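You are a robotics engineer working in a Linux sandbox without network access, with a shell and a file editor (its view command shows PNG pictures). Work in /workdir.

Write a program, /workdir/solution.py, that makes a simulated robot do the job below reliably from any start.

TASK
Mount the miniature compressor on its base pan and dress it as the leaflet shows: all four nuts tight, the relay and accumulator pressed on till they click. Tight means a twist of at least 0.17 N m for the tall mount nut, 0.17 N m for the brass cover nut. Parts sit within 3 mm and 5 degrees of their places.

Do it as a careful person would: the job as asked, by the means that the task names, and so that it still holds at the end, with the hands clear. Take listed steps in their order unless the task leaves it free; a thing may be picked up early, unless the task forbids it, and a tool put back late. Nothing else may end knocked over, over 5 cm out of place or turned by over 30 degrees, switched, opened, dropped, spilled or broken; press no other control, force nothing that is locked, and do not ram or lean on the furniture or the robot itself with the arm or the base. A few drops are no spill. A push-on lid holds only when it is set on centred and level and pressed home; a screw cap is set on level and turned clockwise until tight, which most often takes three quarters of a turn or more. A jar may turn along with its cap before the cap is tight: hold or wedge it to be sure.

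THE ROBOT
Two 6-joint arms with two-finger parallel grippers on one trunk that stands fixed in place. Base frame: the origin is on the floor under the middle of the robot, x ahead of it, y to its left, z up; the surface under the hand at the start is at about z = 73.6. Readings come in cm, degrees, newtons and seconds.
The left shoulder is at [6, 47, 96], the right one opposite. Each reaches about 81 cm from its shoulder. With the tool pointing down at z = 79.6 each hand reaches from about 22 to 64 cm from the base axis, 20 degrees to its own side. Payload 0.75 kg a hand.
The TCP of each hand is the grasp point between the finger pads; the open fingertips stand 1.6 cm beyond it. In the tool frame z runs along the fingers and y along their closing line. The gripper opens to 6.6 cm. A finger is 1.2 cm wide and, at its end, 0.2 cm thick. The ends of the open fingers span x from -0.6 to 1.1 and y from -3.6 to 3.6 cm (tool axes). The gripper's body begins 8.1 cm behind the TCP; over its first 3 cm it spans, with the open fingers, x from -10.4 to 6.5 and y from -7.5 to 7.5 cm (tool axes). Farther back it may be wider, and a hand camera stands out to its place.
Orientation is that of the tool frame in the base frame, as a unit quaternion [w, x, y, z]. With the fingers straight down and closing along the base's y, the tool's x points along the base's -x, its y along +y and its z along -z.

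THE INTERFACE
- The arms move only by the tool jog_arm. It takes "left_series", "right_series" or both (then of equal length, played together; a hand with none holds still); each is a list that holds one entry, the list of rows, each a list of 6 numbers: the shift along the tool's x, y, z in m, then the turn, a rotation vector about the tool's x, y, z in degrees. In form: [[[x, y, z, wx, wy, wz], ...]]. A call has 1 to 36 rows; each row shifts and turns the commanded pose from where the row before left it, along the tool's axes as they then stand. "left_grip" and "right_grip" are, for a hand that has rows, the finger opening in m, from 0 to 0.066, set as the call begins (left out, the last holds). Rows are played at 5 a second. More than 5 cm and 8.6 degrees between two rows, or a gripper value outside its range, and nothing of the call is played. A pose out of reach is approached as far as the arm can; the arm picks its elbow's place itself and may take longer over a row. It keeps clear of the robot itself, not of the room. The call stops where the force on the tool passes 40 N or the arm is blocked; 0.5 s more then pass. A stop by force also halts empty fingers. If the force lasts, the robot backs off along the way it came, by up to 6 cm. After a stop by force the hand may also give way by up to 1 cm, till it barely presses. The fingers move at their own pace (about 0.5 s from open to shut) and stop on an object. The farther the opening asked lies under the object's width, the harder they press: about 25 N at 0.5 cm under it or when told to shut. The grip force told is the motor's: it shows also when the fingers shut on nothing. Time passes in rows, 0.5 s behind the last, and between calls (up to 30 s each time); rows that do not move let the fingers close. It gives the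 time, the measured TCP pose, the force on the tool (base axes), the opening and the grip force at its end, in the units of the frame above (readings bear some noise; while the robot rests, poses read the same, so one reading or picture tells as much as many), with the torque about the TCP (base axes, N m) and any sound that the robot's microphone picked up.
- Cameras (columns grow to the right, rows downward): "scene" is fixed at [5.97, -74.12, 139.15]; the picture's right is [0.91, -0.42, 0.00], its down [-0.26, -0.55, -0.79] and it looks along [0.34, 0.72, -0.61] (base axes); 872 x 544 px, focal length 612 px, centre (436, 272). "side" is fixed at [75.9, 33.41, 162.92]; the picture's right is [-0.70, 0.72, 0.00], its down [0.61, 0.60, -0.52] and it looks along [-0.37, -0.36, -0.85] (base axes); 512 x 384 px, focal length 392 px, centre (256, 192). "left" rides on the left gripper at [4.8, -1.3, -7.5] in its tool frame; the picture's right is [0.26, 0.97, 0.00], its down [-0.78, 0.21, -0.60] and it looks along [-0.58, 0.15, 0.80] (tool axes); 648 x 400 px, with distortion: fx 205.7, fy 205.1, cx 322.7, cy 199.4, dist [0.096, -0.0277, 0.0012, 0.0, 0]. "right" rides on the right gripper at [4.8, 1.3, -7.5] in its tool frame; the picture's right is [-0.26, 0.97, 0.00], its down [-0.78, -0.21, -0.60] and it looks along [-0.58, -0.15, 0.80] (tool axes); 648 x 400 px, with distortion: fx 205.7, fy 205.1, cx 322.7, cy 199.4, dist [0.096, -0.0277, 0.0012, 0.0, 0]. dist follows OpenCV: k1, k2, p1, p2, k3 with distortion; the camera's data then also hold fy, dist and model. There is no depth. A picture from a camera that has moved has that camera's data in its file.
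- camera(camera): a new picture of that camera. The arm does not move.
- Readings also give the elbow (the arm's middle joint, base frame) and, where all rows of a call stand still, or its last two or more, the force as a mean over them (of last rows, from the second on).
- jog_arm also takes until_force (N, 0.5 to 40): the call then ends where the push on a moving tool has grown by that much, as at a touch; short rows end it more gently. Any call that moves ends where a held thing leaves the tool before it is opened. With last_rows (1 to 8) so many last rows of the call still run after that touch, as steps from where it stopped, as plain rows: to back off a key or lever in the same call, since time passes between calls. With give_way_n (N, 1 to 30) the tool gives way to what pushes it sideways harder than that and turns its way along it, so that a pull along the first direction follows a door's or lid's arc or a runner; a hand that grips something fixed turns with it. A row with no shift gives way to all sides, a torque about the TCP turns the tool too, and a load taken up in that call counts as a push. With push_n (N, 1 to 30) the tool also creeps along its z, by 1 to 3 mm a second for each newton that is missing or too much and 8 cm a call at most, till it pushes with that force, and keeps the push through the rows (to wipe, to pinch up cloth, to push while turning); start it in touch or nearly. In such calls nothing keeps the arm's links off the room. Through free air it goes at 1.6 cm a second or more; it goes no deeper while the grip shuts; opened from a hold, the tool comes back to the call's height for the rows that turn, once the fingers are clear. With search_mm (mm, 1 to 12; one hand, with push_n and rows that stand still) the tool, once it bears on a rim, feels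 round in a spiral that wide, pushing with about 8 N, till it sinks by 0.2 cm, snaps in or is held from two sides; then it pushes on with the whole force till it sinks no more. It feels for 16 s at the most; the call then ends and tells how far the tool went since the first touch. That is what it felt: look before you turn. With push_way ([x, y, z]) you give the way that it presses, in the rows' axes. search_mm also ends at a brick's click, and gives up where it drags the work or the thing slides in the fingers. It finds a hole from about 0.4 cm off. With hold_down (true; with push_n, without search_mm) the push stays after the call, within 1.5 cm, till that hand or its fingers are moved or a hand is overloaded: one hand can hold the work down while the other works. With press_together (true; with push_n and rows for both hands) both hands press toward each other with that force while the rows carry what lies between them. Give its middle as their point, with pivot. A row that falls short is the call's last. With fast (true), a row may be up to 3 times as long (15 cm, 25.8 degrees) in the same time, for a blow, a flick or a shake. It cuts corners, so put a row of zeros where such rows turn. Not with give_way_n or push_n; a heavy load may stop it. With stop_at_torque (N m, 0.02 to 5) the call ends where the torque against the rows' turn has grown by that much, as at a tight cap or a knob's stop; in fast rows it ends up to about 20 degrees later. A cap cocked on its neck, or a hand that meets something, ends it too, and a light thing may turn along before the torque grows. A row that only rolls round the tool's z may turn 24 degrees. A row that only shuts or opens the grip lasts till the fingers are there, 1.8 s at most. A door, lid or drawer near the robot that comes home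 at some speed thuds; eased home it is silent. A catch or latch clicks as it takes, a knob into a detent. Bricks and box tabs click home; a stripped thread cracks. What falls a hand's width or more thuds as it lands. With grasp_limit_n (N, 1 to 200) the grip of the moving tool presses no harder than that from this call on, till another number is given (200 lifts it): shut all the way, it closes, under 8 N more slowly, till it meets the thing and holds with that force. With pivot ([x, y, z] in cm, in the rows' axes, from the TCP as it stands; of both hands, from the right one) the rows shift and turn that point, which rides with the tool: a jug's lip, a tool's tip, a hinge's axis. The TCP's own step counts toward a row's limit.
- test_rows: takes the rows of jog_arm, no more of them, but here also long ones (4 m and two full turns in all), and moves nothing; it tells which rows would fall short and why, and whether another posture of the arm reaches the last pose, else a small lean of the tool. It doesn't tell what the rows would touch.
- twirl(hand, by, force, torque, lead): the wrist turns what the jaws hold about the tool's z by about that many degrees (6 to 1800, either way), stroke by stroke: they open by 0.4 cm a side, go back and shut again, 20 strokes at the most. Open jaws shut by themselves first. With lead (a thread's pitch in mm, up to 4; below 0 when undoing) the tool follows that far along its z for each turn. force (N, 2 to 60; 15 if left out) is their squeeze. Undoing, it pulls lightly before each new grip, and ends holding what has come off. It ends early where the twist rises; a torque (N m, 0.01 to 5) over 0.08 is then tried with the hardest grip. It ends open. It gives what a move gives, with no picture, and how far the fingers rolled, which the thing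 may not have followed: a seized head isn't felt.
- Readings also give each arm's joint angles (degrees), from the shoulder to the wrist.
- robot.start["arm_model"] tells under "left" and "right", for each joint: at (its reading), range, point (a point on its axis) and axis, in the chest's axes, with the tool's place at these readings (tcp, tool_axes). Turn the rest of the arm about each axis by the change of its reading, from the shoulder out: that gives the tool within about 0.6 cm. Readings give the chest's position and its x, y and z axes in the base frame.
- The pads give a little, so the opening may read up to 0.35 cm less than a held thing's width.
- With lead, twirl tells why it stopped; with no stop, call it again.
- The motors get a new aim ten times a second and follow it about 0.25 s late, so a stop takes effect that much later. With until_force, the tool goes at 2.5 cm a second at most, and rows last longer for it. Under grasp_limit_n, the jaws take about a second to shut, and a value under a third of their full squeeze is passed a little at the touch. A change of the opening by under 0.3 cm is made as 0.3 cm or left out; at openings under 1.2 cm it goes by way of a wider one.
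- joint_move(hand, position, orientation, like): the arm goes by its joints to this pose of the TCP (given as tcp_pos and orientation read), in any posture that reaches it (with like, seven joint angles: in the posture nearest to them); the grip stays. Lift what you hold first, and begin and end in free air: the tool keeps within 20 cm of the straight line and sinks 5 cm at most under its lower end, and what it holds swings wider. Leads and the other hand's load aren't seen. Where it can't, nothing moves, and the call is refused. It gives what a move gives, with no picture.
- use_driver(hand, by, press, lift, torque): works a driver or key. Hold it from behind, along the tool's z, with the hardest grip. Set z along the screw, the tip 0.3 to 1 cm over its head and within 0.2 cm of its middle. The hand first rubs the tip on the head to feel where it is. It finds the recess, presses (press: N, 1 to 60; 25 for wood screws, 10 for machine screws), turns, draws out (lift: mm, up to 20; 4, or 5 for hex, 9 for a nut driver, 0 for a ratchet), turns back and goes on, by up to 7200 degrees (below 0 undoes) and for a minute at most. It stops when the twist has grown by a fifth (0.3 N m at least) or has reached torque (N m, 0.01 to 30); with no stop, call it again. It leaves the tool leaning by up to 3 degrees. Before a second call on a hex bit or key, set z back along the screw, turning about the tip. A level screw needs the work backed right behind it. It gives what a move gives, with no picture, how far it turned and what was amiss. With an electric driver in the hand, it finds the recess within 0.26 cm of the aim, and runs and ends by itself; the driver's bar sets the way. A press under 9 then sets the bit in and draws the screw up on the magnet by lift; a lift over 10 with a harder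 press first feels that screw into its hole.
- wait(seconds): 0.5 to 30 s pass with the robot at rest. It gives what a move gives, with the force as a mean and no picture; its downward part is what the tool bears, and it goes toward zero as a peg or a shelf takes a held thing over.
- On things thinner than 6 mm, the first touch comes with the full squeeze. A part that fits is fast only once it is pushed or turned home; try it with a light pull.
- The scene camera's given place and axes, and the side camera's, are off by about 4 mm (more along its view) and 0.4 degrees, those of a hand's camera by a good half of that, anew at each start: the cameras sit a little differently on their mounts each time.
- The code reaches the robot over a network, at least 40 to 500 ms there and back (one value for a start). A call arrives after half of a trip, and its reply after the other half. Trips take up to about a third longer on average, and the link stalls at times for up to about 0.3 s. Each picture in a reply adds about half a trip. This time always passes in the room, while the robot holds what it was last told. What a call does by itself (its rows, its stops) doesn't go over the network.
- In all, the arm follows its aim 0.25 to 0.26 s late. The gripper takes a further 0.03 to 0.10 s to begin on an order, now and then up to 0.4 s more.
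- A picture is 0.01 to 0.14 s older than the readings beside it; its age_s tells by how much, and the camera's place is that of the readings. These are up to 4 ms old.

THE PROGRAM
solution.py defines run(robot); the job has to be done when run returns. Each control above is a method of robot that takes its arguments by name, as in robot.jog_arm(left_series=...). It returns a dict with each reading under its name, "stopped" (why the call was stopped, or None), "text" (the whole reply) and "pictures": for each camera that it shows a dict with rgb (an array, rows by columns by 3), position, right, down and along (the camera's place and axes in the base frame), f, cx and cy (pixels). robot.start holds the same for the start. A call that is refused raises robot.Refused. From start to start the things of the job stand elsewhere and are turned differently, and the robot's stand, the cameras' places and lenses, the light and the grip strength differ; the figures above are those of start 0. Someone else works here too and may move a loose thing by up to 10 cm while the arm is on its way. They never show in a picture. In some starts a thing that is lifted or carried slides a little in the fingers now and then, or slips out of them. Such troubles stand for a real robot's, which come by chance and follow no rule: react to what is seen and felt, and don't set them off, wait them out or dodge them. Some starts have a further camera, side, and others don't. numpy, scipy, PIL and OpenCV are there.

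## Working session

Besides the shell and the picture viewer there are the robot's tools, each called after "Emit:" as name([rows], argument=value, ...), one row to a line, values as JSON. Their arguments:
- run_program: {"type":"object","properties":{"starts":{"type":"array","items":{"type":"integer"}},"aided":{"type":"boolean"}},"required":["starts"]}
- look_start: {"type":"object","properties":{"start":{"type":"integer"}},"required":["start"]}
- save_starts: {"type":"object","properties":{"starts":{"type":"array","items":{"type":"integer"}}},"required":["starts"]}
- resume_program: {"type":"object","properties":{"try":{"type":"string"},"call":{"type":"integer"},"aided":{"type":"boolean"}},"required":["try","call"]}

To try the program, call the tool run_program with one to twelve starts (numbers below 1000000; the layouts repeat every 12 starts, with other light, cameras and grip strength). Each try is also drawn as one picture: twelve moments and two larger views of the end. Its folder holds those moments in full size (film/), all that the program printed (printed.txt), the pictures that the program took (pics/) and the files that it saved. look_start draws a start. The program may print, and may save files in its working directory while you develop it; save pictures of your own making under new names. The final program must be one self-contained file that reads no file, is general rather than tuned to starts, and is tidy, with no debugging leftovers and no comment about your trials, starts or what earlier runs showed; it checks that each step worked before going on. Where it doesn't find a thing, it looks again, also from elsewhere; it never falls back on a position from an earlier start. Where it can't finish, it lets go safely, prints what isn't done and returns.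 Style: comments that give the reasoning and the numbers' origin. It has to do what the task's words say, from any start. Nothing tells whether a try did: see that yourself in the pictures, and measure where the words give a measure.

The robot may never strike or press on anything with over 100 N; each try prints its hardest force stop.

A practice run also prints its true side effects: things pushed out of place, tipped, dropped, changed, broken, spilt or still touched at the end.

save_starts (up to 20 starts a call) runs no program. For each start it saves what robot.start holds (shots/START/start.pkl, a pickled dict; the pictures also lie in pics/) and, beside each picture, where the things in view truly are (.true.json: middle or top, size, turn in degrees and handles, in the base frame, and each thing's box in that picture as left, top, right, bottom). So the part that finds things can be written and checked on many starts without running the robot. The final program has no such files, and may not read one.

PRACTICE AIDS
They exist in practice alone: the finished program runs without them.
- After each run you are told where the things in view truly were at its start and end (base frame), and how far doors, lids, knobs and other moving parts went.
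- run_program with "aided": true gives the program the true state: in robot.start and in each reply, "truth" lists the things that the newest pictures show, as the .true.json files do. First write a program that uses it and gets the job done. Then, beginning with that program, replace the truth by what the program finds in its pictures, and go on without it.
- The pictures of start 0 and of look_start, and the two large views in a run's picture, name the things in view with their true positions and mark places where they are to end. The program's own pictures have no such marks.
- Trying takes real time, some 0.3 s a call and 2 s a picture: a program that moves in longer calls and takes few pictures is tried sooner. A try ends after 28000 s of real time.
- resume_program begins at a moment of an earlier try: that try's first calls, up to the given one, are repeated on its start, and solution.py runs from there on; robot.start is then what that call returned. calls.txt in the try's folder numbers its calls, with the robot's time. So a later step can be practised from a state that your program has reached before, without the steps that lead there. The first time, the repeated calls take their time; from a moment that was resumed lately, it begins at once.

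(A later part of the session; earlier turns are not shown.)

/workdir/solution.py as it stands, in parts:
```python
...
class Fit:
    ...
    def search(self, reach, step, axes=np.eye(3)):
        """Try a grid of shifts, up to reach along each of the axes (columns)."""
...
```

```bash
cd /workdir && cat src/30_arm.py
```

```text
# ---------------------------------------------------------------------------------------------
# One arm: its readings, their calibration, and moves that allow for its soft joints.
# ---------------------------------------------------------------------------------------------

# The unknown errors of an arm, with the spread to be expected of each: joint zeros, sag of four
# joints under gravity, the base's shift and lean, the hand camera's turn and shift on its mount.
ERROR_SPREAD = np.array([3.0] * 6 + [0.3] * 4 + [0.3] * 3 + [0.2] * 2 + [0.25] * 3 + [0.3] * 3)
# Measured on the arms in free air: a joint's command leads its reading by its gravity load times
# the first figure, and by the second (friction) in the way it last moved.
GRAVITY_LEAD = np.array([0.0, -1.16, -0.5, -0.4, -0.2, 0.0])
FRICTION_LEAD = np.array([0.08, 0.88, 0.42, 0.12, 0.24, 0.12])
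# N m per radian, from how the force readings grow with a joint's lag.
STIFFNESS = np.array([63.0, 260.0, 270.0, 80.0, 100.0, 9.0])
# A row may be 5 cm and 8.6 degrees long, a pure roll 24 degrees.
ROW_SHIFT, ROW_TURN, ROW_ROLL = 4.5, 8.2, 23.0
FULL_GRIP = 200    # the value that lifts the limit on the grip


def gravity_loads(q):
    """The share of its greatest gravity load that each joint bears."""
    upper, fore, twist, pitch = np.radians([q[1] + 11, q[1] + q[2], q[3], q[4]])
    return np.array([0, 0.6 * (math.sin(upper) + math.sin(fore)), math.sin(fore),
                     -math.sin(pitch) * math.sin(fore) * math.sin(twist),
                     math.cos(pitch) * math.sin(fore) * math.cos(twist) + math.sin(pitch) * math.cos(fore), 0])


def row_count(A, B, shift=ROW_SHIFT, turn=ROW_TURN):
    D = inverse(A) @ B
    return max(1, math.ceil(norm(D[:3, 3]) / shift), math.ceil(norm(rotvec(D)) / turn))


def eased(count):
    """Shares of a way for count full rows, with shorter ones at the ends so that nothing swings."""
    steps = np.array([0.5] + [1.0] * (count - 1) + [0.4, 0.1])
    return np.cumsum(steps) / steps.sum()


class Arm:
    def __init__(self, robot, hand):
        self.robot, self.hand = robot, hand
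        self.chain = Chain(hand, [6, -47 * MIRROR[hand], 96])
        self.mounts, self.clicked = [], False
        self.set_errors(np.zeros(len(ERROR_SPREAD)))
        self.note(robot.start)
        self.command = self.q.copy()
        self.command_known = False
        self.way, self.trim = np.zeros(6), np.zeros(6)
        self.held, self.hold, self.taken_from, self.depth_error = None, None, None, 0.0

    # Readings

    def note(self, reply):
        """The tool's pose is told more finely than the joint angles, so these are taken from it."""
        w, *xyz = reply[self.hand + "_orientation"]
        R = spatial.transform.Rotation.from_quat([*xyz, w]).as_matrix()
        flipped = reply[self.hand + "_joint angles"][5] < 0
        self.q = self.chain.solve(pose(R, reply[self.hand + "_tcp_pos"]), flipped)
        self.opening = reply[self.hand + "_gripper_width"]
        self.force = np.array(reply[self.hand + "_force"], float)
        self.moment = np.array(reply[self.hand + "_moment"], float)
        self.clicked |= bool(re.search("heard.*(snap|click)", reply["text"]))
        self.stopped = bool(reply["stopped"]) or "out of reach" in reply["text"]

    def set_errors(self, errors):
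        self.errors = errors
        shoulder = self.chain.shoulder
        self.base = pose(rot([*errors[13:15], 0]), shoulder + errors[10:13]) @ pose(None, -shoulder)
        self.mount_error = pose(rot(errors[15:18]), errors[18:21])

    def joint_errors(self, q):
        """What the joints truly stand beyond their readings q."""
        return self.errors[:6] + gravity_loads(q) * [0, *self.errors[6:10], 0]

    def tool_at(self, q):
        return self.base @ self.chain.forward(q + self.joint_errors(q))

    def camera_at(self, q):
        return self.tool_at(q) @ self.mount @ self.mount_error

    @property
    def tool(self):
        return self.tool_at(self.q)

    @property
    def weight(self):
        return self.held.kind.weight if self.held else 0.0

    def joints_for(self, T):
        """The readings at which the tool truly stands at T."""
        q = self.chain.solve(inverse(self.base) @ T)
        return q - self.joint_errors(q - self.errors[:6])

    def jacobian(self, q, point):
        """How a point of the tool shifts (cm) and the tool turns with a degree of each joint."""
        T = self.chain.forward(q)
        moved = [self.chain.forward(q + step) for step in 1e-3 * np.eye(6)]
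        return np.array([[*(apply(U, point) - apply(T, point)), *rotvec(U[:3, :3] @ T[:3, :3].T)] for U in moved]).T / 1e-3

    def lead_for(self, q, point, force, moment=(0, 0, 0)):
        """How far the joints' commands must lead for a point of the tool to exert a force."""
        J = self.jacobian(q, point)
        return np.degrees((np.degrees(J[:3].T @ force) / 100 + J[3:].T @ moment) / STIFFNESS)

    def overreach(self, T):
        """How much too far out the tool is for the shoulder to raise the compressor. That joint's motor
        stalls with the middle of hand and load 53 cm from it; beyond, it can still hold and lower them."""
        return max(0.0, norm((apply(T, [0, 0, -6]) - self.chain.shoulder)[:2]) - 51.5)

    def holding(self, q):
        """The command that holds the arm at the readings q, with what it carries."""
        command = q + GRAVITY_LEAD * gravity_loads(q) + self.trim
        return command + self.lead_for(q, PAD, self.weight * UP) if self.weight else command

    def look(self):
        """A picture from this hand's camera."""
        picture = self.robot.camera(camera=self.hand)["pictures"][self.hand]
        u, _, vt = np.linalg.svd(np.column_stack([picture["right"], picture["down"], picture["along"]]))
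        told = pose(u @ vt, picture["position"])
        if len(self.mounts) < 12:
            # Readings are rounded, so the camera's nominal mount is a mean over the first pictures.
            self.mounts.append(inverse(self.chain.forward(self.q)) @ told)
            self.mount = np.mean(self.mounts, axis=0)
        return View(self, picture, told)

    # Moves

    def send(self, rows, opening=None, **options):
        """Play rows, in as many calls as it takes. It ends early where the robot stops a call."""
        if opening is not None:
            options[self.hand + "_grip"] = min(0.066, max(0.0, opening / 100))
        for first in range(0, len(rows), 36):
            self.note(self.robot.jog_arm(**{self.hand + "_series": [rows[first:first + 36]]}, **options))
            if self.stopped or "push_n" in options:
                stopped = self.stopped
                self.regain_command()
                self.stopped = stopped
                break

    def play(self, commands, **options):
        """Send joint commands as rows."""
        rows, T = [], self.chain.forward(self.command)
        for q in commands:
            start, end = T, self.chain.forward(q)
            count = row_count(start, end)
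            for i in range(1, count + 1):
                before, T = T, between(start, end, i / count)
                step = inverse(before) @ T
                rows.append(np.concatenate([step[:3, 3] / 100, rotvec(step)]).round(7).tolist())
        self.command = np.array(commands[-1])
        self.send(rows, **options)

    def roll(self, by, pace=ROW_ROLL, still=0, **options):
        """Turn about the tool's z, clockwise as the wrist sees it, and then keep still for some rows."""
        count = max(1, math.ceil(abs(by) / pace))
        self.command[5] += by * MIRROR[self.hand]
        self.send([[0.0] * 5 + [float(by / count)]] * count + [[0.0] * 6] * still, **options)

    def restate(self, q):
        """Rows are relative, so they carry any error in the command on; a joint move sets it anew."""
        T = self.chain.forward(q)
        x, y, z, w = spatial.transform.Rotation.from_matrix(T[:3, :3]).as_quat().tolist()
        self.command = np.array(q, float)
        try:
            self.note(self.robot.joint_move(hand=self.hand, position=T[:3, 3].tolist(), orientation=[w, x, y, z],
                                            like=np.insert(q, 2, 0.0).tolist()))
            self.command_known = not self.stopped
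        except self.robot.Refused:
            self.command_known = False

    def regain_command(self):
        """Stay put. The robot moves the command by itself at a stop, in a push, and where it leads far."""
        self.way[:] = 0
        self.restate(self.holding(self.q))

    def without_shoulder(self, q, last):
        """The joints that give q's height and lean without raising the shoulder, and so farther out."""
        T = self.tool_at(q)
        for shift in np.arange(0, 20, 0.05):
            q = self.joints_for(shifted(T, shift * unit((T[:3, 3] - self.chain.shoulder) * [1, 1, 0])))
            if q[1] >= last[1]:
                break
        return q

    def follow(self, goals, free=True, **options):
        """Pass through these joint readings. Each joint's command leads by what gravity and
        friction take; part of what a move through free air still misses is added to the next."""
        last, commands = self.q, []
        for q in goals:
            if self.weight and q[1] < last[1] and self.overreach(self.tool_at(last)) > 1.2:
                q = self.without_shoulder(q, last)
            self.way = np.clip(self.way + (q - last) / 0.2, -1, 1)
            last = q
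            commands.append(self.holding(q) + FRICTION_LEAD * (1 + self.weight / 16) * self.way)
        self.play(commands, **options)
        if free and not self.stopped:
            if not self.command_known or np.abs(last - self.q + self.trim).max() > 1.3:
                log("   WATCHDOG", last - self.q, self.trim)
                self.restate(self.command)
            self.trim = np.clip(self.trim + 0.4 * (last - self.q), -1.2, 1.2)

    def glide(self, T, pace=1.0, start=None, **options):
        """Go straight to T, by pace cm a row."""
        start = self.tool if start is None else start
        shares = eased(row_count(start, T, pace, min(ROW_TURN, 5 * pace)))
        self.follow([self.joints_for(between(start, T, t)) for t in shares], **options)

    def lift(self, height):
        """Rise straight up. A load holds the soft joints back, so the aim goes on by what is missing."""
        start, aim = self.tool, 0.0
        while self.miss(start)[2] < height - 0.4 and aim < height + 2.5:
            before, aim = aim, aim + height - self.miss(start)[2]
            self.glide(shifted(start, aim * UP), 0.5, shifted(start, before * UP), free=False)
            if self.stopped:
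                break

    def miss(self, T, point=PAD):
        return apply(self.tool, point) - apply(T, point)

    def nudge(self, shift, point):
        """A small level step, made by waist and wrist alone: shoulder and elbow stick."""
        J = self.jacobian(self.q, point) * np.array([[10, 10, 0, 1, 1, 1]]).T
        change = np.zeros(6)
        change[[0, 3, 4, 5]] = np.linalg.lstsq(J[:, [0, 3, 4, 5]], [*(10 * shift[:2]), 0, 0, 0, 0], rcond=None)[0]
        self.trim += 0.5 * change
        self.play([self.command + change])

    def settle(self, T, point=PAD, within=0.06, within_height=0.2):
        """Correct in free air until the given point of the tool is where T has it. A move
        scatters by 0.7 mm sideways and 2 mm in height, so this takes a few tries. Returns
        whether it came near at least."""
        for _ in range(10):
            miss = self.miss(T, point)
            if self.borne() > 7:
                break
            if abs(miss[2]) > within_height:
                self.glide(T, 0.4)
            elif norm(miss[:2]) > within:
                self.nudge(-0.9 * miss, point)
            else:
                break
        return norm(self.miss(T, point)) < 0.3 + within_height

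    def pause(self, rows=3, **options):
        self.send([[0.0] * 6] * rows, **options)

    def set_opening(self, opening):
        self.pause(4, opening=opening)

    def squeeze(self, force=FULL_GRIP):
        self.pause(4 if force == FULL_GRIP else 6, opening=0.0, grasp_limit_n=force)

    # Moves in touch

    def rest(self, T=None, point=PAD, push=0.0):
        """Aim at T without a lead for friction, so that nothing creeps, and let a point of the tool
        press straight down. Merely aiming lower would also push sideways, as the joints give unevenly."""
        q = self.q if T is None else self.joints_for(T)
        goal = self.holding(q) + self.lead_for(q, point, -push * UP)
        self.way[:] = 0
        self.play([self.command + share * (goal - self.command) for share in (0.4, 0.8, 1, 1)])

    def press(self, T, point, push):
        """Press down on what the tool touches, on the plumb line through T."""
        self.rest(shifted(T, self.miss(T, point)[2] * UP), point, push)

    def borne(self):
        """The force with which something bears the tool. Friction alone reads as up to 4 N."""
        return self.force[2] + self.weight

    def lower(self, T, point, lowest):
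        """Sink along the plumb line through T till something bears the tool, or till it has passed
        the lowest height. Returns the height above T."""
        aim = self.miss(T, point)[2]
        while aim > lowest - 0.8 and self.miss(T, point)[2] > lowest and self.borne() < 5.5:
            step = min(0.4, self.miss(T, point)[2] - lowest + 0.15)
            self.follow([self.joints_for(shifted(T, (aim - share * step) * UP)) for share in (0.4, 0.75, 1)], free=False)
            aim -= step
            log("    lower", aim, self.miss(T, point), self.force)
        return self.miss(T, point)[2]
```

```bash
cd /workdir && cat > final.py <<'EOF'
#!/usr/bin/env python3
"""Build the final solution.py from src: strips log statements, checks for leftovers."""
import ast, glob, re, sys, builtins
src = sys.argv[1] if len(sys.argv) > 1 else 'src'
out = sys.argv[2] if len(sys.argv) > 2 else 'solution.py'
text = '\n\n\n'.join(open(f).read().strip('\n') for f in sorted(glob.glob(src + '/*.py'))) + '\n'
drop = set()
for node in ast.walk(ast.parse(text)):
    if isinstance(node, ast.Expr) and isinstance(node.value, ast.Call) and getattr(node.value.func, 'id', '') == 'log':
        drop |= set(range(node.lineno, node.end_lineno + 1))
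text = ''.join(l for n, l in enumerate(text.splitlines(True), 1) if n not in drop)
tree = ast.parse(text)
lines = text.splitlines(True)
for fn in [n for n in ast.walk(tree) if isinstance(n, ast.FunctionDef)]:
    used = {n.id for n in ast.walk(fn) if isinstance(n, ast.Name) and isinstance(n.ctx, ast.Load)}
    for n in ast.walk(fn):
        if isinstance(n, ast.ExceptHandler) and n.name and n.name not in used:
            lines[n.lineno - 1] = lines[n.lineno - 1].replace(' as ' + n.name, '')
        if isinstance(n, ast.Assign) and isinstance(n.targets[0], ast.Name) and n.targets[0].id not in used and isinstance(n.value, ast.Call):
            print('unassign', lines[n.lineno - 1].strip())
            lines[n.lineno - 1] = lines[n.lineno - 1].replace(n.targets[0].id + ' = ', '', 1)
text = ''.join(lines)
tree = ast.parse(text)
loads = [n.id for n in ast.walk(tree) if isinstance(n, ast.Name) and isinstance(n.ctx, ast.Load)]
attrs = [n.attr for n in ast.walk(tree) if isinstance(n, ast.Attribute) and isinstance(n.ctx, ast.Load)]
stores = {n.id for n in ast.walk(tree) if isinstance(n, ast.Name) and not isinstance(n.ctx, ast.Load)}
stores |= {n.name for n in ast.walk(tree) if isinstance(n, (ast.FunctionDef, ast.ClassDef, ast.ExceptHandler)) and n.name}
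stores |= {(a.asname or a.name).split('.')[0] for n in ast.walk(tree) if isinstance(n, (ast.Import, ast.ImportFrom)) for a in n.names}
args = {n.arg for n in ast.walk(tree) if isinstance(n, ast.arg)}
print('undefined', set(loads) - stores - args - set(dir(builtins)))
print('unused', sorted(stores - set(loads) - set(attrs)))
print('unused attrs', {n.attr for n in ast.walk(tree) if isinstance(n, ast.Attribute) and isinstance(n.ctx, ast.Store)} - set(attrs))
for fn in [n for n in ast.walk(tree) if isinstance(n, ast.FunctionDef)]:
    used = {n.id for n in ast.walk(fn) if isinstance(n, ast.Name) and isinstance(n.ctx, ast.Load)}
    own = {n.id for n in ast.walk(fn) if isinstance(n, ast.Name) and not isinstance(n.ctx, ast.Load)} | {a.arg for a in fn.args.args}
    if own - used - {'_', 'self'}: print('unused in', fn.name, own - used - {'_', 'self'})
for n, l in enumerate(text.splitlines(), 1):
    if re.search(r'\b(truth|log|snap|trial|trials|starts|debug|TODO|open\(|pickle|runs)\b', l): print('look', n, l.strip())
print('lines', text.count('\n'), 'longest', max(map(len, text.splitlines())))
open(out, 'w').write(text)
EOF
chmod +x final.py; ./final.py src /tmp/final.py
```

```text
unassign height = arm.lower(tool, PAD, 0.05 if arm.held.kind.rubber else -0.3)
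undefined set()
unused ['OTHER', '_', 'run']
unused attrs set()
look 290 self.clicked |= bool(re.search("heard.*(snap|click)", reply["text"]))
look 957 """For each shift of the shape, how much more edge runs along its outline than across it."""
look 1263 picture = np.log(middle_layer([seen_colours(view, points) for view in views]) + 10)
look 1321 layer = np.log(seen_colours(view, points) + 8)
look 1400 return np.median([math.log((blue + 8) / (red + 8)) for red, _, blue in colours]) if len(colours) > 4 else math.nan
lines 2520 longest 135
```

```bash
cd /workdir && cat src/40_views.py src/50_shapes.py
```

```text
# ---------------------------------------------------------------------------------------------
# Pictures from the hand cameras, and the arms' calibration from them.
# ---------------------------------------------------------------------------------------------

class View:
    def __init__(self, arm, picture, told):
        self.arm, self.told, self.opening = arm, told, arm.opening
        self.rgb = np.ascontiguousarray(picture["rgb"], np.uint8)
        self.focal = np.array([picture["f"], picture.get("fy", picture["f"])], float)
        # The given centre counts from the picture's corner, array indices from a pixel's middle.
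        self.centre = np.array([picture["cx"], picture["cy"]], float) - 0.5
        self.dist = np.array(picture.get("dist", np.zeros(5)), float)
        self.locate()

    def locate(self):
        """Place the camera by the arm's present calibration."""
        self.q = self.arm.chain.solve(self.told @ inverse(self.arm.mount))
        self.tool = self.arm.tool_at(self.q)
        self.camera = self.arm.camera_at(self.q)
        self.eye = self.camera[:3, 3]

    def project(self, points):
        """Pixels of points; those behind the camera or far outside its field get -1000."""
        c = (np.asarray(points, float) - self.eye) @ self.camera[:3, :3]
        depth = np.maximum(c[..., 2], 1e-3)
        x, y = c[..., 0] / depth, c[..., 1] / depth
        r2 = x * x + y * y
        k1, k2, p1, p2, k3 = self.dist
        radial = 1 + r2 * (k1 + r2 * (k2 + r2 * k3))
        uv = np.stack([x * radial + 2 * p1 * x * y + p2 * (r2 + 2 * x * x),
                       y * radial + 2 * p2 * x * y + p1 * (r2 + 2 * y * y)], axis=-1) * self.focal + self.centre
        return np.where((r2 < 3.2)[..., None], uv, -1000.0)

    def colours(self, uv):
        """The picture's colours at a two-dimensional array of pixels."""
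        return cv2.remap(self.rgb, uv.astype(np.float32), None, cv2.INTER_LINEAR,
                         borderMode=cv2.BORDER_REPLICATE).astype(np.float32)

    def slopes(self, pixels):
        """Pixels as x / z and y / z in the camera's frame."""
        K = np.array([[self.focal[0], 0, self.centre[0]], [0, self.focal[1], self.centre[1]], [0, 0, 1]])
        return cv2.undistortPointsIter(np.asarray(pixels, float).reshape(-1, 1, 2), K, self.dist,
                                       None, None, (3, 30, 1e-8)).reshape(-1, 2)

    def free_mask(self, margin=4):
        """The pixels that the hand's own fingers leave free."""
        mask = np.ones(self.rgb.shape[:2], np.uint8)
        share = np.linspace(0, 1, 25)[:, None, None, None]
        for finger in gripper(self.opening)[:2]:
            corners = apply(self.tool, finger.corners)
            uv = self.project((share * corners[:, None] + (1 - share) * corners).reshape(-1, 3))
            cv2.fillConvexPoly(mask, cv2.convexHull(uv[uv[:, 0] > -999].round().astype(np.int32)), 0)
        return cv2.erode(mask, np.ones((2 * margin + 1,) * 2, np.uint8), borderValue=0)


class Features:
    """The small SIFT features of a view, and their matches with those of other views."""

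    def __init__(self, view):
        # The square root brings out the pattern of the dim floor.
        grey = np.sqrt(255.0 * cv2.cvtColor(view.rgb, cv2.COLOR_RGB2GRAY)).astype(np.uint8)
        sift = cv2.SIFT_create(contrastThreshold=0.008, enable_precise_upscale=True)
        keys = [key for key in sift.detect(grey, view.free_mask(6)) if key.size < 10]
        keys, descriptors = sift.compute(grey, sorted(keys, key=lambda key: -key.response)[:800])
        if len(keys) < 2:
            keys, descriptors = [cv2.KeyPoint(0, 0, 1)] * 2, np.ones((2, 128), np.float32)
        self.view = view
        self.slopes = view.slopes([key.pt for key in keys])
        self.descriptors = np.sqrt(descriptors / descriptors.sum(1, keepdims=True))
        self.alike = {}

    def rays(self, which):
        return unit(np.column_stack([self.slopes[which], np.ones(len(which))])) @ self.view.camera[:3, :3].T

    def matches(self, other, clearness, gate):
        """Rows (ratio, own number, other number) of mutual best matches whose runner-up is
        clearly worse and whose rays pass each other within gate degrees."""
        if other not in self.alike:
            likeness = self.descriptors @ other.descriptors.T
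            best = likeness.argmax(1)
            own = np.flatnonzero(likeness.argmax(0)[best] == np.arange(len(best)))
            gaps = np.sqrt(np.maximum(2 + 2 * np.partition(-likeness[own], 1, axis=1)[:, :2], 1e-9))
            self.alike[other] = gaps[:, 0] / gaps[:, 1], own, best[own]
        ratio, own, theirs = self.alike[other]
        planes = unit(np.cross(other.view.eye - self.view.eye, self.rays(own)))
        keep = (ratio < clearness) & (np.abs((planes * other.rays(theirs)).sum(1)) < math.radians(gate))
        return zip(ratio[keep], own[keep], theirs[keep])


def feature_tracks(features, clearness, gate):
    """For each spot of the room, {view number: feature number}. The clearest matches are joined
    first, and none that would put a spot twice into one view."""
    links = sorted((ratio, i, a, j, b) for i, j in itertools.combinations(range(len(features)), 2)
                   for ratio, a, b in features[i].matches(features[j], clearness, gate))
    track_of = {}
    for _, i, a, j, b in links:
        one, two = track_of.setdefault((i, a), {i: a}), track_of.setdefault((j, b), {j: b})
        if one.keys().isdisjoint(two):
            one.update(two)
            track_of.update(dict.fromkeys(two.items(), one))
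    return list({id(track): track for track in track_of.values() if len(track) >= 3}.values())


def camera_derivatives(arms, views):
    """How each camera shifts and turns (radians, own axes) with each error of the arms."""
    size, step = len(ERROR_SPREAD), 1e-3
    derivatives = np.zeros((len(views), 6, size * len(arms)))
    for n, arm in enumerate(arms):
        errors = arm.errors
        for k in range(size):
            arm.set_errors(errors + step * np.eye(size)[k])
            for i, view in enumerate(views):
                if view.arm is arm:
                    T = arm.camera_at(view.q)
                    derivatives[i, :3, n * size + k] = (T[:3, 3] - view.eye) / step
                    derivatives[i, 3:, n * size + k] = np.radians(rotvec(inverse(view.camera) @ T)) / step
        arm.set_errors(errors)
    return derivatives


def calibrate(arms, features, gate):
    """Bundle adjustment: find the arms' errors with which all views agree on where the spots of
    the room are. The cameras are off by less than gate degrees beforehand. Returns the
    well-fixed spots."""
    views = [f.view for f in features]
    tracks = feature_tracks(features, 0.75 if gate > 2 else 0.9, gate)
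    if len(tracks) < 30:
        raise Trouble("too little detail in the pictures to calibrate the arms")
    spot = np.array([n for n, track in enumerate(tracks) for _ in track])
    seen_in = np.array([i for track in tracks for i in track])
    slopes = np.array([features[i].slopes[k] for track in tracks for i, k in track.items()])
    firsts = np.flatnonzero(np.diff(spot, prepend=-1))
    prior = 1 / np.tile(ERROR_SPREAD, len(arms)) ** 2
    focal, noise = views[0].focal[0], 0.4

    def per_spot(values):
        return np.add.reduceat(values, firsts)

    spots = None
    for round_number in range(14 if gate > 2 else 6):
        for view in views:
            view.locate()
        cameras = np.array([view.camera for view in views])[seen_in]
        R, eyes = cameras[:, :3, :3], cameras[:, :3, 3]
        rays = unit(np.einsum("nij,nj->ni", R, np.column_stack([slopes, np.ones(len(slopes))])))
        if round_number in (0, 3, 6):
            # Intersect the rays; a faint pull to 50 cm keeps nearly parallel ones in front.
            across = np.eye(3) - rays[:, :, None] * rays[:, None, :]
            pull = 2e-5 * gate ** 2 * 0.3 ** round_number
            spots = np.linalg.solve(per_spot(across + pull * np.eye(3)),
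                                    per_spot(across @ eyes[..., None] + pull * (eyes + 50 * rays)[..., None]))[..., 0]
            derivatives = camera_derivatives(arms, views)[seen_in]
        c = np.einsum("ni,nij->nj", spots[spot] - eyes, R)
        depth = np.maximum(c[:, 2:], 3)
        misses = (c[:, :2] / depth - slopes) * focal
        miss = np.linalg.norm(misses, axis=1)
        weight = (c[:, 2] > 3) / noise / np.sqrt(1 + (miss / max(noise, 3 * gate * 0.6 ** round_number)) ** 2)
        J = np.zeros((len(c), 2, 3))
        J[:, 0, 0] = J[:, 1, 1] = 1
        J[:, :, 2] = -c[:, :2] / depth
        J *= (weight * focal / depth[:, 0])[:, None, None]
        by_spot = J @ R.transpose(0, 2, 1)
        by_error = np.concatenate([-by_spot, np.cross(J, c[:, None, :])], axis=2) @ derivatives
        misses = (misses * weight[:, None])[..., None]
        # The spots are eliminated (Schur complement), which leaves a small system in the errors.
        spread = np.linalg.inv(per_spot(by_spot.transpose(0, 2, 1) @ by_spot) + 1e-3 * np.eye(3))
        coupling = per_spot(by_error.transpose(0, 2, 1) @ by_spot)
        spot_slope = per_spot(by_spot.transpose(0, 2, 1) @ misses)
        reduced = coupling @ spread
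        A = by_error.reshape(-1, len(prior))
        errors = np.concatenate([arm.errors for arm in arms])
        change = -np.linalg.solve(A.T @ A + np.diag(prior) - np.tensordot(reduced, coupling, ([0, 2], [0, 2])),
                                  A.T @ misses.ravel() + prior * errors - (reduced @ spot_slope).sum(0)[:, 0])
        spots -= (spread @ (spot_slope + (change @ coupling)[..., None]))[..., 0]
        for arm, own in zip(arms, np.split(errors + change, len(arms))):
            arm.set_errors(own)
    for view in views:
        view.locate()
    fixed = (np.maximum.reduceat(miss, firsts) < 1.2) & (np.trace(spread, axis1=1, axis2=2) < 0.25)
    log("calibration", gate, len(tracks), fixed.sum(), np.median(miss), np.bincount(seen_in[miss < 1]))
    return spots[fixed]


# ---------------------------------------------------------------------------------------------
# The kit's things as edge models. Their sizes were measured in calibrated close-up pictures.
# ---------------------------------------------------------------------------------------------

class Shape:
    """A thing in its own frame: points on its edges, the round flanks whose outline depends on
    the viewer, and the convex solids that it fills. A blunt edge shows only where it is part of the
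    outline, so it carries the normals of the faces on its two sides."""

    def __init__(self, spacing):
        self.spacing = spacing
        self.points, self.ways, self.flanks = np.zeros((0, 3)), np.zeros((0, 3)), np.zeros((0, 5))
        self.sides, self.solids, self.skin = np.zeros((0, 2, 3)), [], np.zeros((0, 3))

    def shares(self, length, least=1):
        count = max(least, round(length / self.spacing))
        return (np.arange(count)[:, None] + 0.5) / count

    def add_edge(self, points, ways):
        self.points = np.vstack([self.points, points])
        self.ways = np.vstack([self.ways, np.broadcast_to(unit(ways), np.shape(points))])
        self.sides = np.vstack([self.sides, np.zeros((len(points), 2, 3))])
        return self

    def line(self, a, b):
        way = np.subtract(b, a)
        return self.add_edge(a + way * self.shares(norm(way)), way)

    def frame(self, xs, ys, z):
        for x in xs:
            self.line((x, ys[0], z), (x, ys[1], z))
        for y in ys:
            self.line((xs[0], y, z), (xs[1], y, z))
        return self

    def circle(self, radius, z, centre=(0, 0)):
        points = ring(radius, z, len(self.shares(2 * math.pi * radius, 10)), centre)
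        return self.add_edge(points, np.cross(UP, points - [*centre, z]))

    def turned(self, profile, centre=(0, 0), rims=(0, -1), blunt=()):
        """A convex body of revolution from (radius, z) pairs; rims are those that are sharp edges."""
        for i in (*rims, *blunt):
            new = slice(len(self.points), None)
            self.circle(*profile[i], centre)
            for side, (wider, higher) in enumerate(np.diff(profile[i - 1:i + 2], axis=0) if i in blunt else []):
                self.sides[new, side] = higher * np.cross(self.ways[new], UP) - wider * UP
        for (r0, z0), (r1, z1) in zip(profile, profile[1:]):
            self.flanks = np.vstack([self.flanks] + [[*centre, z0 + t * (z1 - z0), r0 + t * (r1 - r0),
                                                      (r1 - r0) / (z1 - z0)] for t in self.shares(z1 - z0)[:, 0]])
            for t in np.linspace(0, 1, 2 + int((z1 - z0) / 1.2)):
                radius = r0 + t * (r1 - r0)
                self.skin = np.vstack([self.skin, ring(radius, z0 + t * (z1 - z0), 4 + int(8 * radius), centre)])
        self.solids.append(Solid(np.vstack([ring(r, z, 16, centre) for r, z in profile])))
        return self

    def block(self, xs, ys, zs, turn=0.0):
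        """A box that hides and obstructs, without edges of its own."""
        R = rot_z(turn).T
        self.solids.append(Solid(slab(xs, ys, zs) @ R))
        top = slab(*[np.linspace(a, b, 2 + int((b - a) / 0.9)) for a, b in (xs, ys)], zs[1:])
        self.skin = np.vstack([self.skin, top @ R])
        return self

    def edges(self, eye):
        """Points on the edges and outlines as seen from eye, and the edges' directions there."""
        x, y, z, radius, slope = self.flanks.T
        cosine = (radius + slope * (eye[2] - z)) / np.maximum(np.hypot(eye[0] - x, eye[1] - y), 1e-6)
        shown = np.abs(cosine) < 1
        outlining = np.einsum("nij,nj->ni", self.sides, eye - self.points).prod(1) <= 0
        points, ways = [self.points[outlining]], [self.ways[outlining]]
        for side in (-1, 1):
            a = np.arctan2(eye[1] - y, eye[0] - x) + side * np.arccos(np.clip(cosine, -1, 1))
            points.append(np.column_stack([x + radius * np.cos(a), y + radius * np.sin(a), z])[shown])
            ways.append(unit(np.column_stack([slope * np.cos(a), slope * np.sin(a), np.ones(len(a))]))[shown])
        return np.vstack(points), np.vstack(ways)


class Kind:
    """A kind of loose part. All are round; the frame is at the middle, with z toward the top.
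    holds are the part's poses in the tool frame for the ways to grip it: across its girth at
    grip_height, with the tool leaning by steps of 10 degrees. A small part that lies against
    something may also be taken by its two ends, or nearer its lower end."""

    def __init__(self, name, radius, height, grip_height, shape, count=1, rubber=False):
        self.name, self.radius, self.height, self.shape = name, radius, height, shape
        self.count, self.rubber = count, rubber
        self.middle, self.foot = np.zeros(3), -height / 2 * UP
        self.span = max(radius, 0.4 * height)    # its radius on the board, however it rests
        self.standoff = 4.0                      # how far the fingers back off to be clear of it
        self.weight = 0.0                        # N, as far as it shows in the force readings
        # The rubber parts are the same either way up.
        self.flips, most_lean = ((0, 180), 90) if rubber else ((0,), 180)
        # Upside down, a part is gripped 9 mm above the ground at least, to leave the fingertips room.
        grips = {lean: grip_height if abs(lean) <= 90 else min(grip_height, height / 2 - 0.9)
                 for lean in range(-most_lean, most_lean, 10)}
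        self.holds = [pose(rot_y(180 + lean), PAD) @ pose(None, -grip * UP) for lean, grip in grips.items()]
        if height < 3:
            self.holds += [pose(R(side), PAD) @ pose(None, rise * UP) for R, rise in ((rot_x, 0), (rot_y, 0.3)) for side in (-90, 90)]
        self.spins = [pose(rot_z(spin) @ rot_x(flip)) for spin in range(0, 360, 15) for flip in self.flips]

    def width(self, hold):
        return self.height if abs(hold[1, 2]) > 0.7 else 2 * self.radius


MOUNT = Kind("rubber mount", 1.5, 1.8, 0.2, Shape(0.3).turned([(1.49, -0.9), (1.49, 0.9)])
             .circle(0.44, -0.9).circle(0.44, 0.9), count=3, rubber=True)
BUSH = Kind("red bush", 1.15, 1.6, 0.25, Shape(0.25).turned([(1.13, -0.78), (1.13, 0.78)])
            .circle(0.43, -0.78).circle(0.43, 0.78), count=3, rubber=True)
TALL_NUT = Kind("tall nut", 1.25, 2.6, 0.8, Shape(0.25).turned([(0.8, -1.3), (0.8, -0.2)])
                .turned([(1.21, -0.2), (1.21, 1.28)]).circle(0.31, -1.3).circle(0.31, 1.3), count=3)
BRASS_NUT = Kind("brass nut", 1.2, 1.6, 0.35, Shape(0.25).turned([(0.7, -0.8), (0.7, -0.38)])
                 .turned([(1.18, -0.38), (1.18, 0.78)]).circle(0.26, -0.8).circle(0.26, 0.8))
PROTECTOR = Kind("protector", 0.85, 2.0, 0.45, Shape(0.2).turned([(0.78, -1.0), (0.78, -0.62)], rims=[0])
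                 .turned([(0.85, -0.62), (0.85, 0.9), (0.78, 1.0)]))
RELAY = Kind("relay", 1.05, 2.1, 0.3, Shape(0.25).turned([(1.05, -1.05), (1.05, 0.93), (0.95, 1.05)], rims=[0, 1, 2])
             .circle(0.55, -1.05))
COVER = Kind("cover", 2.9, 3.0, 0.3, Shape(0.45).turned([(2.9, -1.5), (2.9, 1.3), (2.7, 1.5)], rims=[0, 1])
             .circle(0.33, 1.5))
# The accumulator's lower end is the one with the collar and the thicker tube.
ACCUMULATOR = Kind("accumulator", 1.6, 8.2, 0.5, Shape(0.15).turned([(0.42, -4.1), (0.42, -3.1)], rims=[0])
                   .turned([(0.72, -3.1), (0.72, -2.85)], rims=[0])
                   .turned([(0.62, -2.85), (1.57, -2.1), (1.57, 2.15), (0.45, 3.0)], rims=[], blunt=[1, 2])
                   .turned([(0.35, 3.0), (0.35, 4.1)]))

# The board's frame is at the middle of its top, x away from the robot. The pan's is at the
# middle of its underside, the compressor's under its axis, both with x as the leaflet has them.
BOARD_HALF, BOARD_THICKNESS = np.array([14.5, 36.0]), 0.9
HOLDER = np.array([-10.55, -18.5])
BOARD = Shape(1.5).frame((-14.5, 14.5), (-36, 36), 0).frame((-14.5, 14.5), (-36, 36), -BOARD_THICKNESS)
BOARD.turned([(1.3, 0), (1.3, 1.4)], HOLDER).solids.append(Solid(slab((-14.5, 14.5), (-36, 36), (-BOARD_THICKNESS, -0.25))))
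BOARD.skin = np.vstack([BOARD.skin, Shape(0.5).frame((-14.5, 14.5), (-36, 36), 0).points])

PAN_HALF, PAN_FLOOR, PAN_RIM = np.array([9.5, 12.0]), 1.2, 1.8
STUD_CIRCLE = np.array([-1.0, -1.5, 0.0])
FEET = ring(7.2, 0, 3)
STUD_TOP = 5.7


def pan_shape():
    shape = Shape(0.8).frame((-9.5, 9.5), (-12, 12), PAN_RIM).frame((-9.2, 9.2), (-11.7, 11.7), PAN_RIM)
    shape.solids.append(Solid(slab((-9.5, 9.5), (-12, 12), (0, PAN_FLOOR))))
    for turn, (x, y) in zip((0, 90, 180, 270), [PAN_HALF, PAN_HALF[::-1]] * 2):
        shape.block((x - 0.3, x), (-y, y), (PAN_FLOOR, PAN_RIM), turn)
    shape.block((-9, 9), (8.9, 11.5), (PAN_FLOOR, 5.0))    # the coil
    shape.spacing = 0.3
    for stud in (STUD_CIRCLE + FEET)[:, :2]:
        shape.turned([(0.38, PAN_FLOOR), (0.38, 4.75)], stud, rims=[])
        shape.turned([(0.3, 4.75), (0.3, STUD_TOP)], stud, rims=[1])
    return shape


BODY_RADIUS, BODY_TOP, FOOT_THICKNESS, CENTRE_STUD_TOP = 2.9, 7.8, 0.2, 11.6
POST, POCKET, SOCKET = (0, 1.5), (0, -1.5), (-5.1, 0)
POST_TOP, POCKET_TOP, SOCKET_TOP = 8.5, 8.4, 3.3


def compressor_shape():
    shape = Shape(0.5).turned([(2.8, 0.3), (2.87, BODY_TOP)], rims=[1])
    for turn, foot in zip((0, 120, 240), FEET[:, :2]):
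        shape.turned([(1.4, 0), (1.4, FOOT_THICKNESS)], foot, rims=[1]).circle(0.47, FOOT_THICKNESS, foot)
        shape.block((2.5, 6.4), (-1.2, 1.2), (0, FOOT_THICKNESS + 0.1), turn)
    shape.block((2.8, 4.2), (-0.5, 0.5), (4.5, 7.6), -45)    # the red-capped tube
    shape.spacing = 0.25
    shape.turned([(0.27, BODY_TOP), (0.27, CENTRE_STUD_TOP)], rims=[1])
    shape.turned([(0.5, BODY_TOP), (0.5, POST_TOP)], POST, rims=[1])
    shape.turned([(1.13, BODY_TOP), (1.13, POCKET_TOP)], POCKET, rims=[1]).circle(0.86, POCKET_TOP, POCKET)
    return shape.turned([(0.8, 2.0), (0.8, SOCKET_TOP)], SOCKET, rims=[1]).circle(0.45, SOCKET_TOP, SOCKET)


PAN = pan_shape()
# What of the compressor looks the same from all sides.
CORE = Shape(0.5).turned([(2.8, 0.3), (2.87, BODY_TOP)], rims=[1]).turned([(0.27, BODY_TOP), (0.27, CENTRE_STUD_TOP)], rims=[1])
# Unlike the others, it matters how the compressor is turned about its axis in the hand.
COMPRESSOR = Kind("compressor", BODY_RADIUS, CENTRE_STUD_TOP, 5.5, compressor_shape())
COMPRESSOR.holds = [hold @ spin for hold in COMPRESSOR.holds if hold[2, 2] < -0.4 for spin in COMPRESSOR.spins
                    if distances(gripper(FULLY_OPEN), apply(hold @ spin, COMPRESSOR.shape.skin)).min() > 0.35]
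COMPRESSOR.spins, COMPRESSOR.middle, COMPRESSOR.foot = [np.eye(4)], 5 * UP, np.zeros(3)
COMPRESSOR.span, COMPRESSOR.standoff, COMPRESSOR.weight = 7.7, 9.0, 6.0
# A nut that is to be screwed on is held on the tool's axis.
for nut in (TALL_NUT, BRASS_NUT):
    min(nut.holds, key=lambda hold: hold[2, 2])[0, 3] = 0.0
# A stud or a piece of the rim, by which the pan is drawn along.
HANDLE = Kind("base pan", 0.5, 3.0, 0.0, None)


class Thing:
    def __init__(self, shape, T, kind=None):
        self.shape, self.T, self.kind = shape, T, kind
        self.parent = None    # what it is mounted on
        self.stopovers = []   # the poses at which it has been set down

    @property
    def at(self):
        return self.T[:3, 3]

    @property
    def axis(self):
        return self.T[:3, 2]
```

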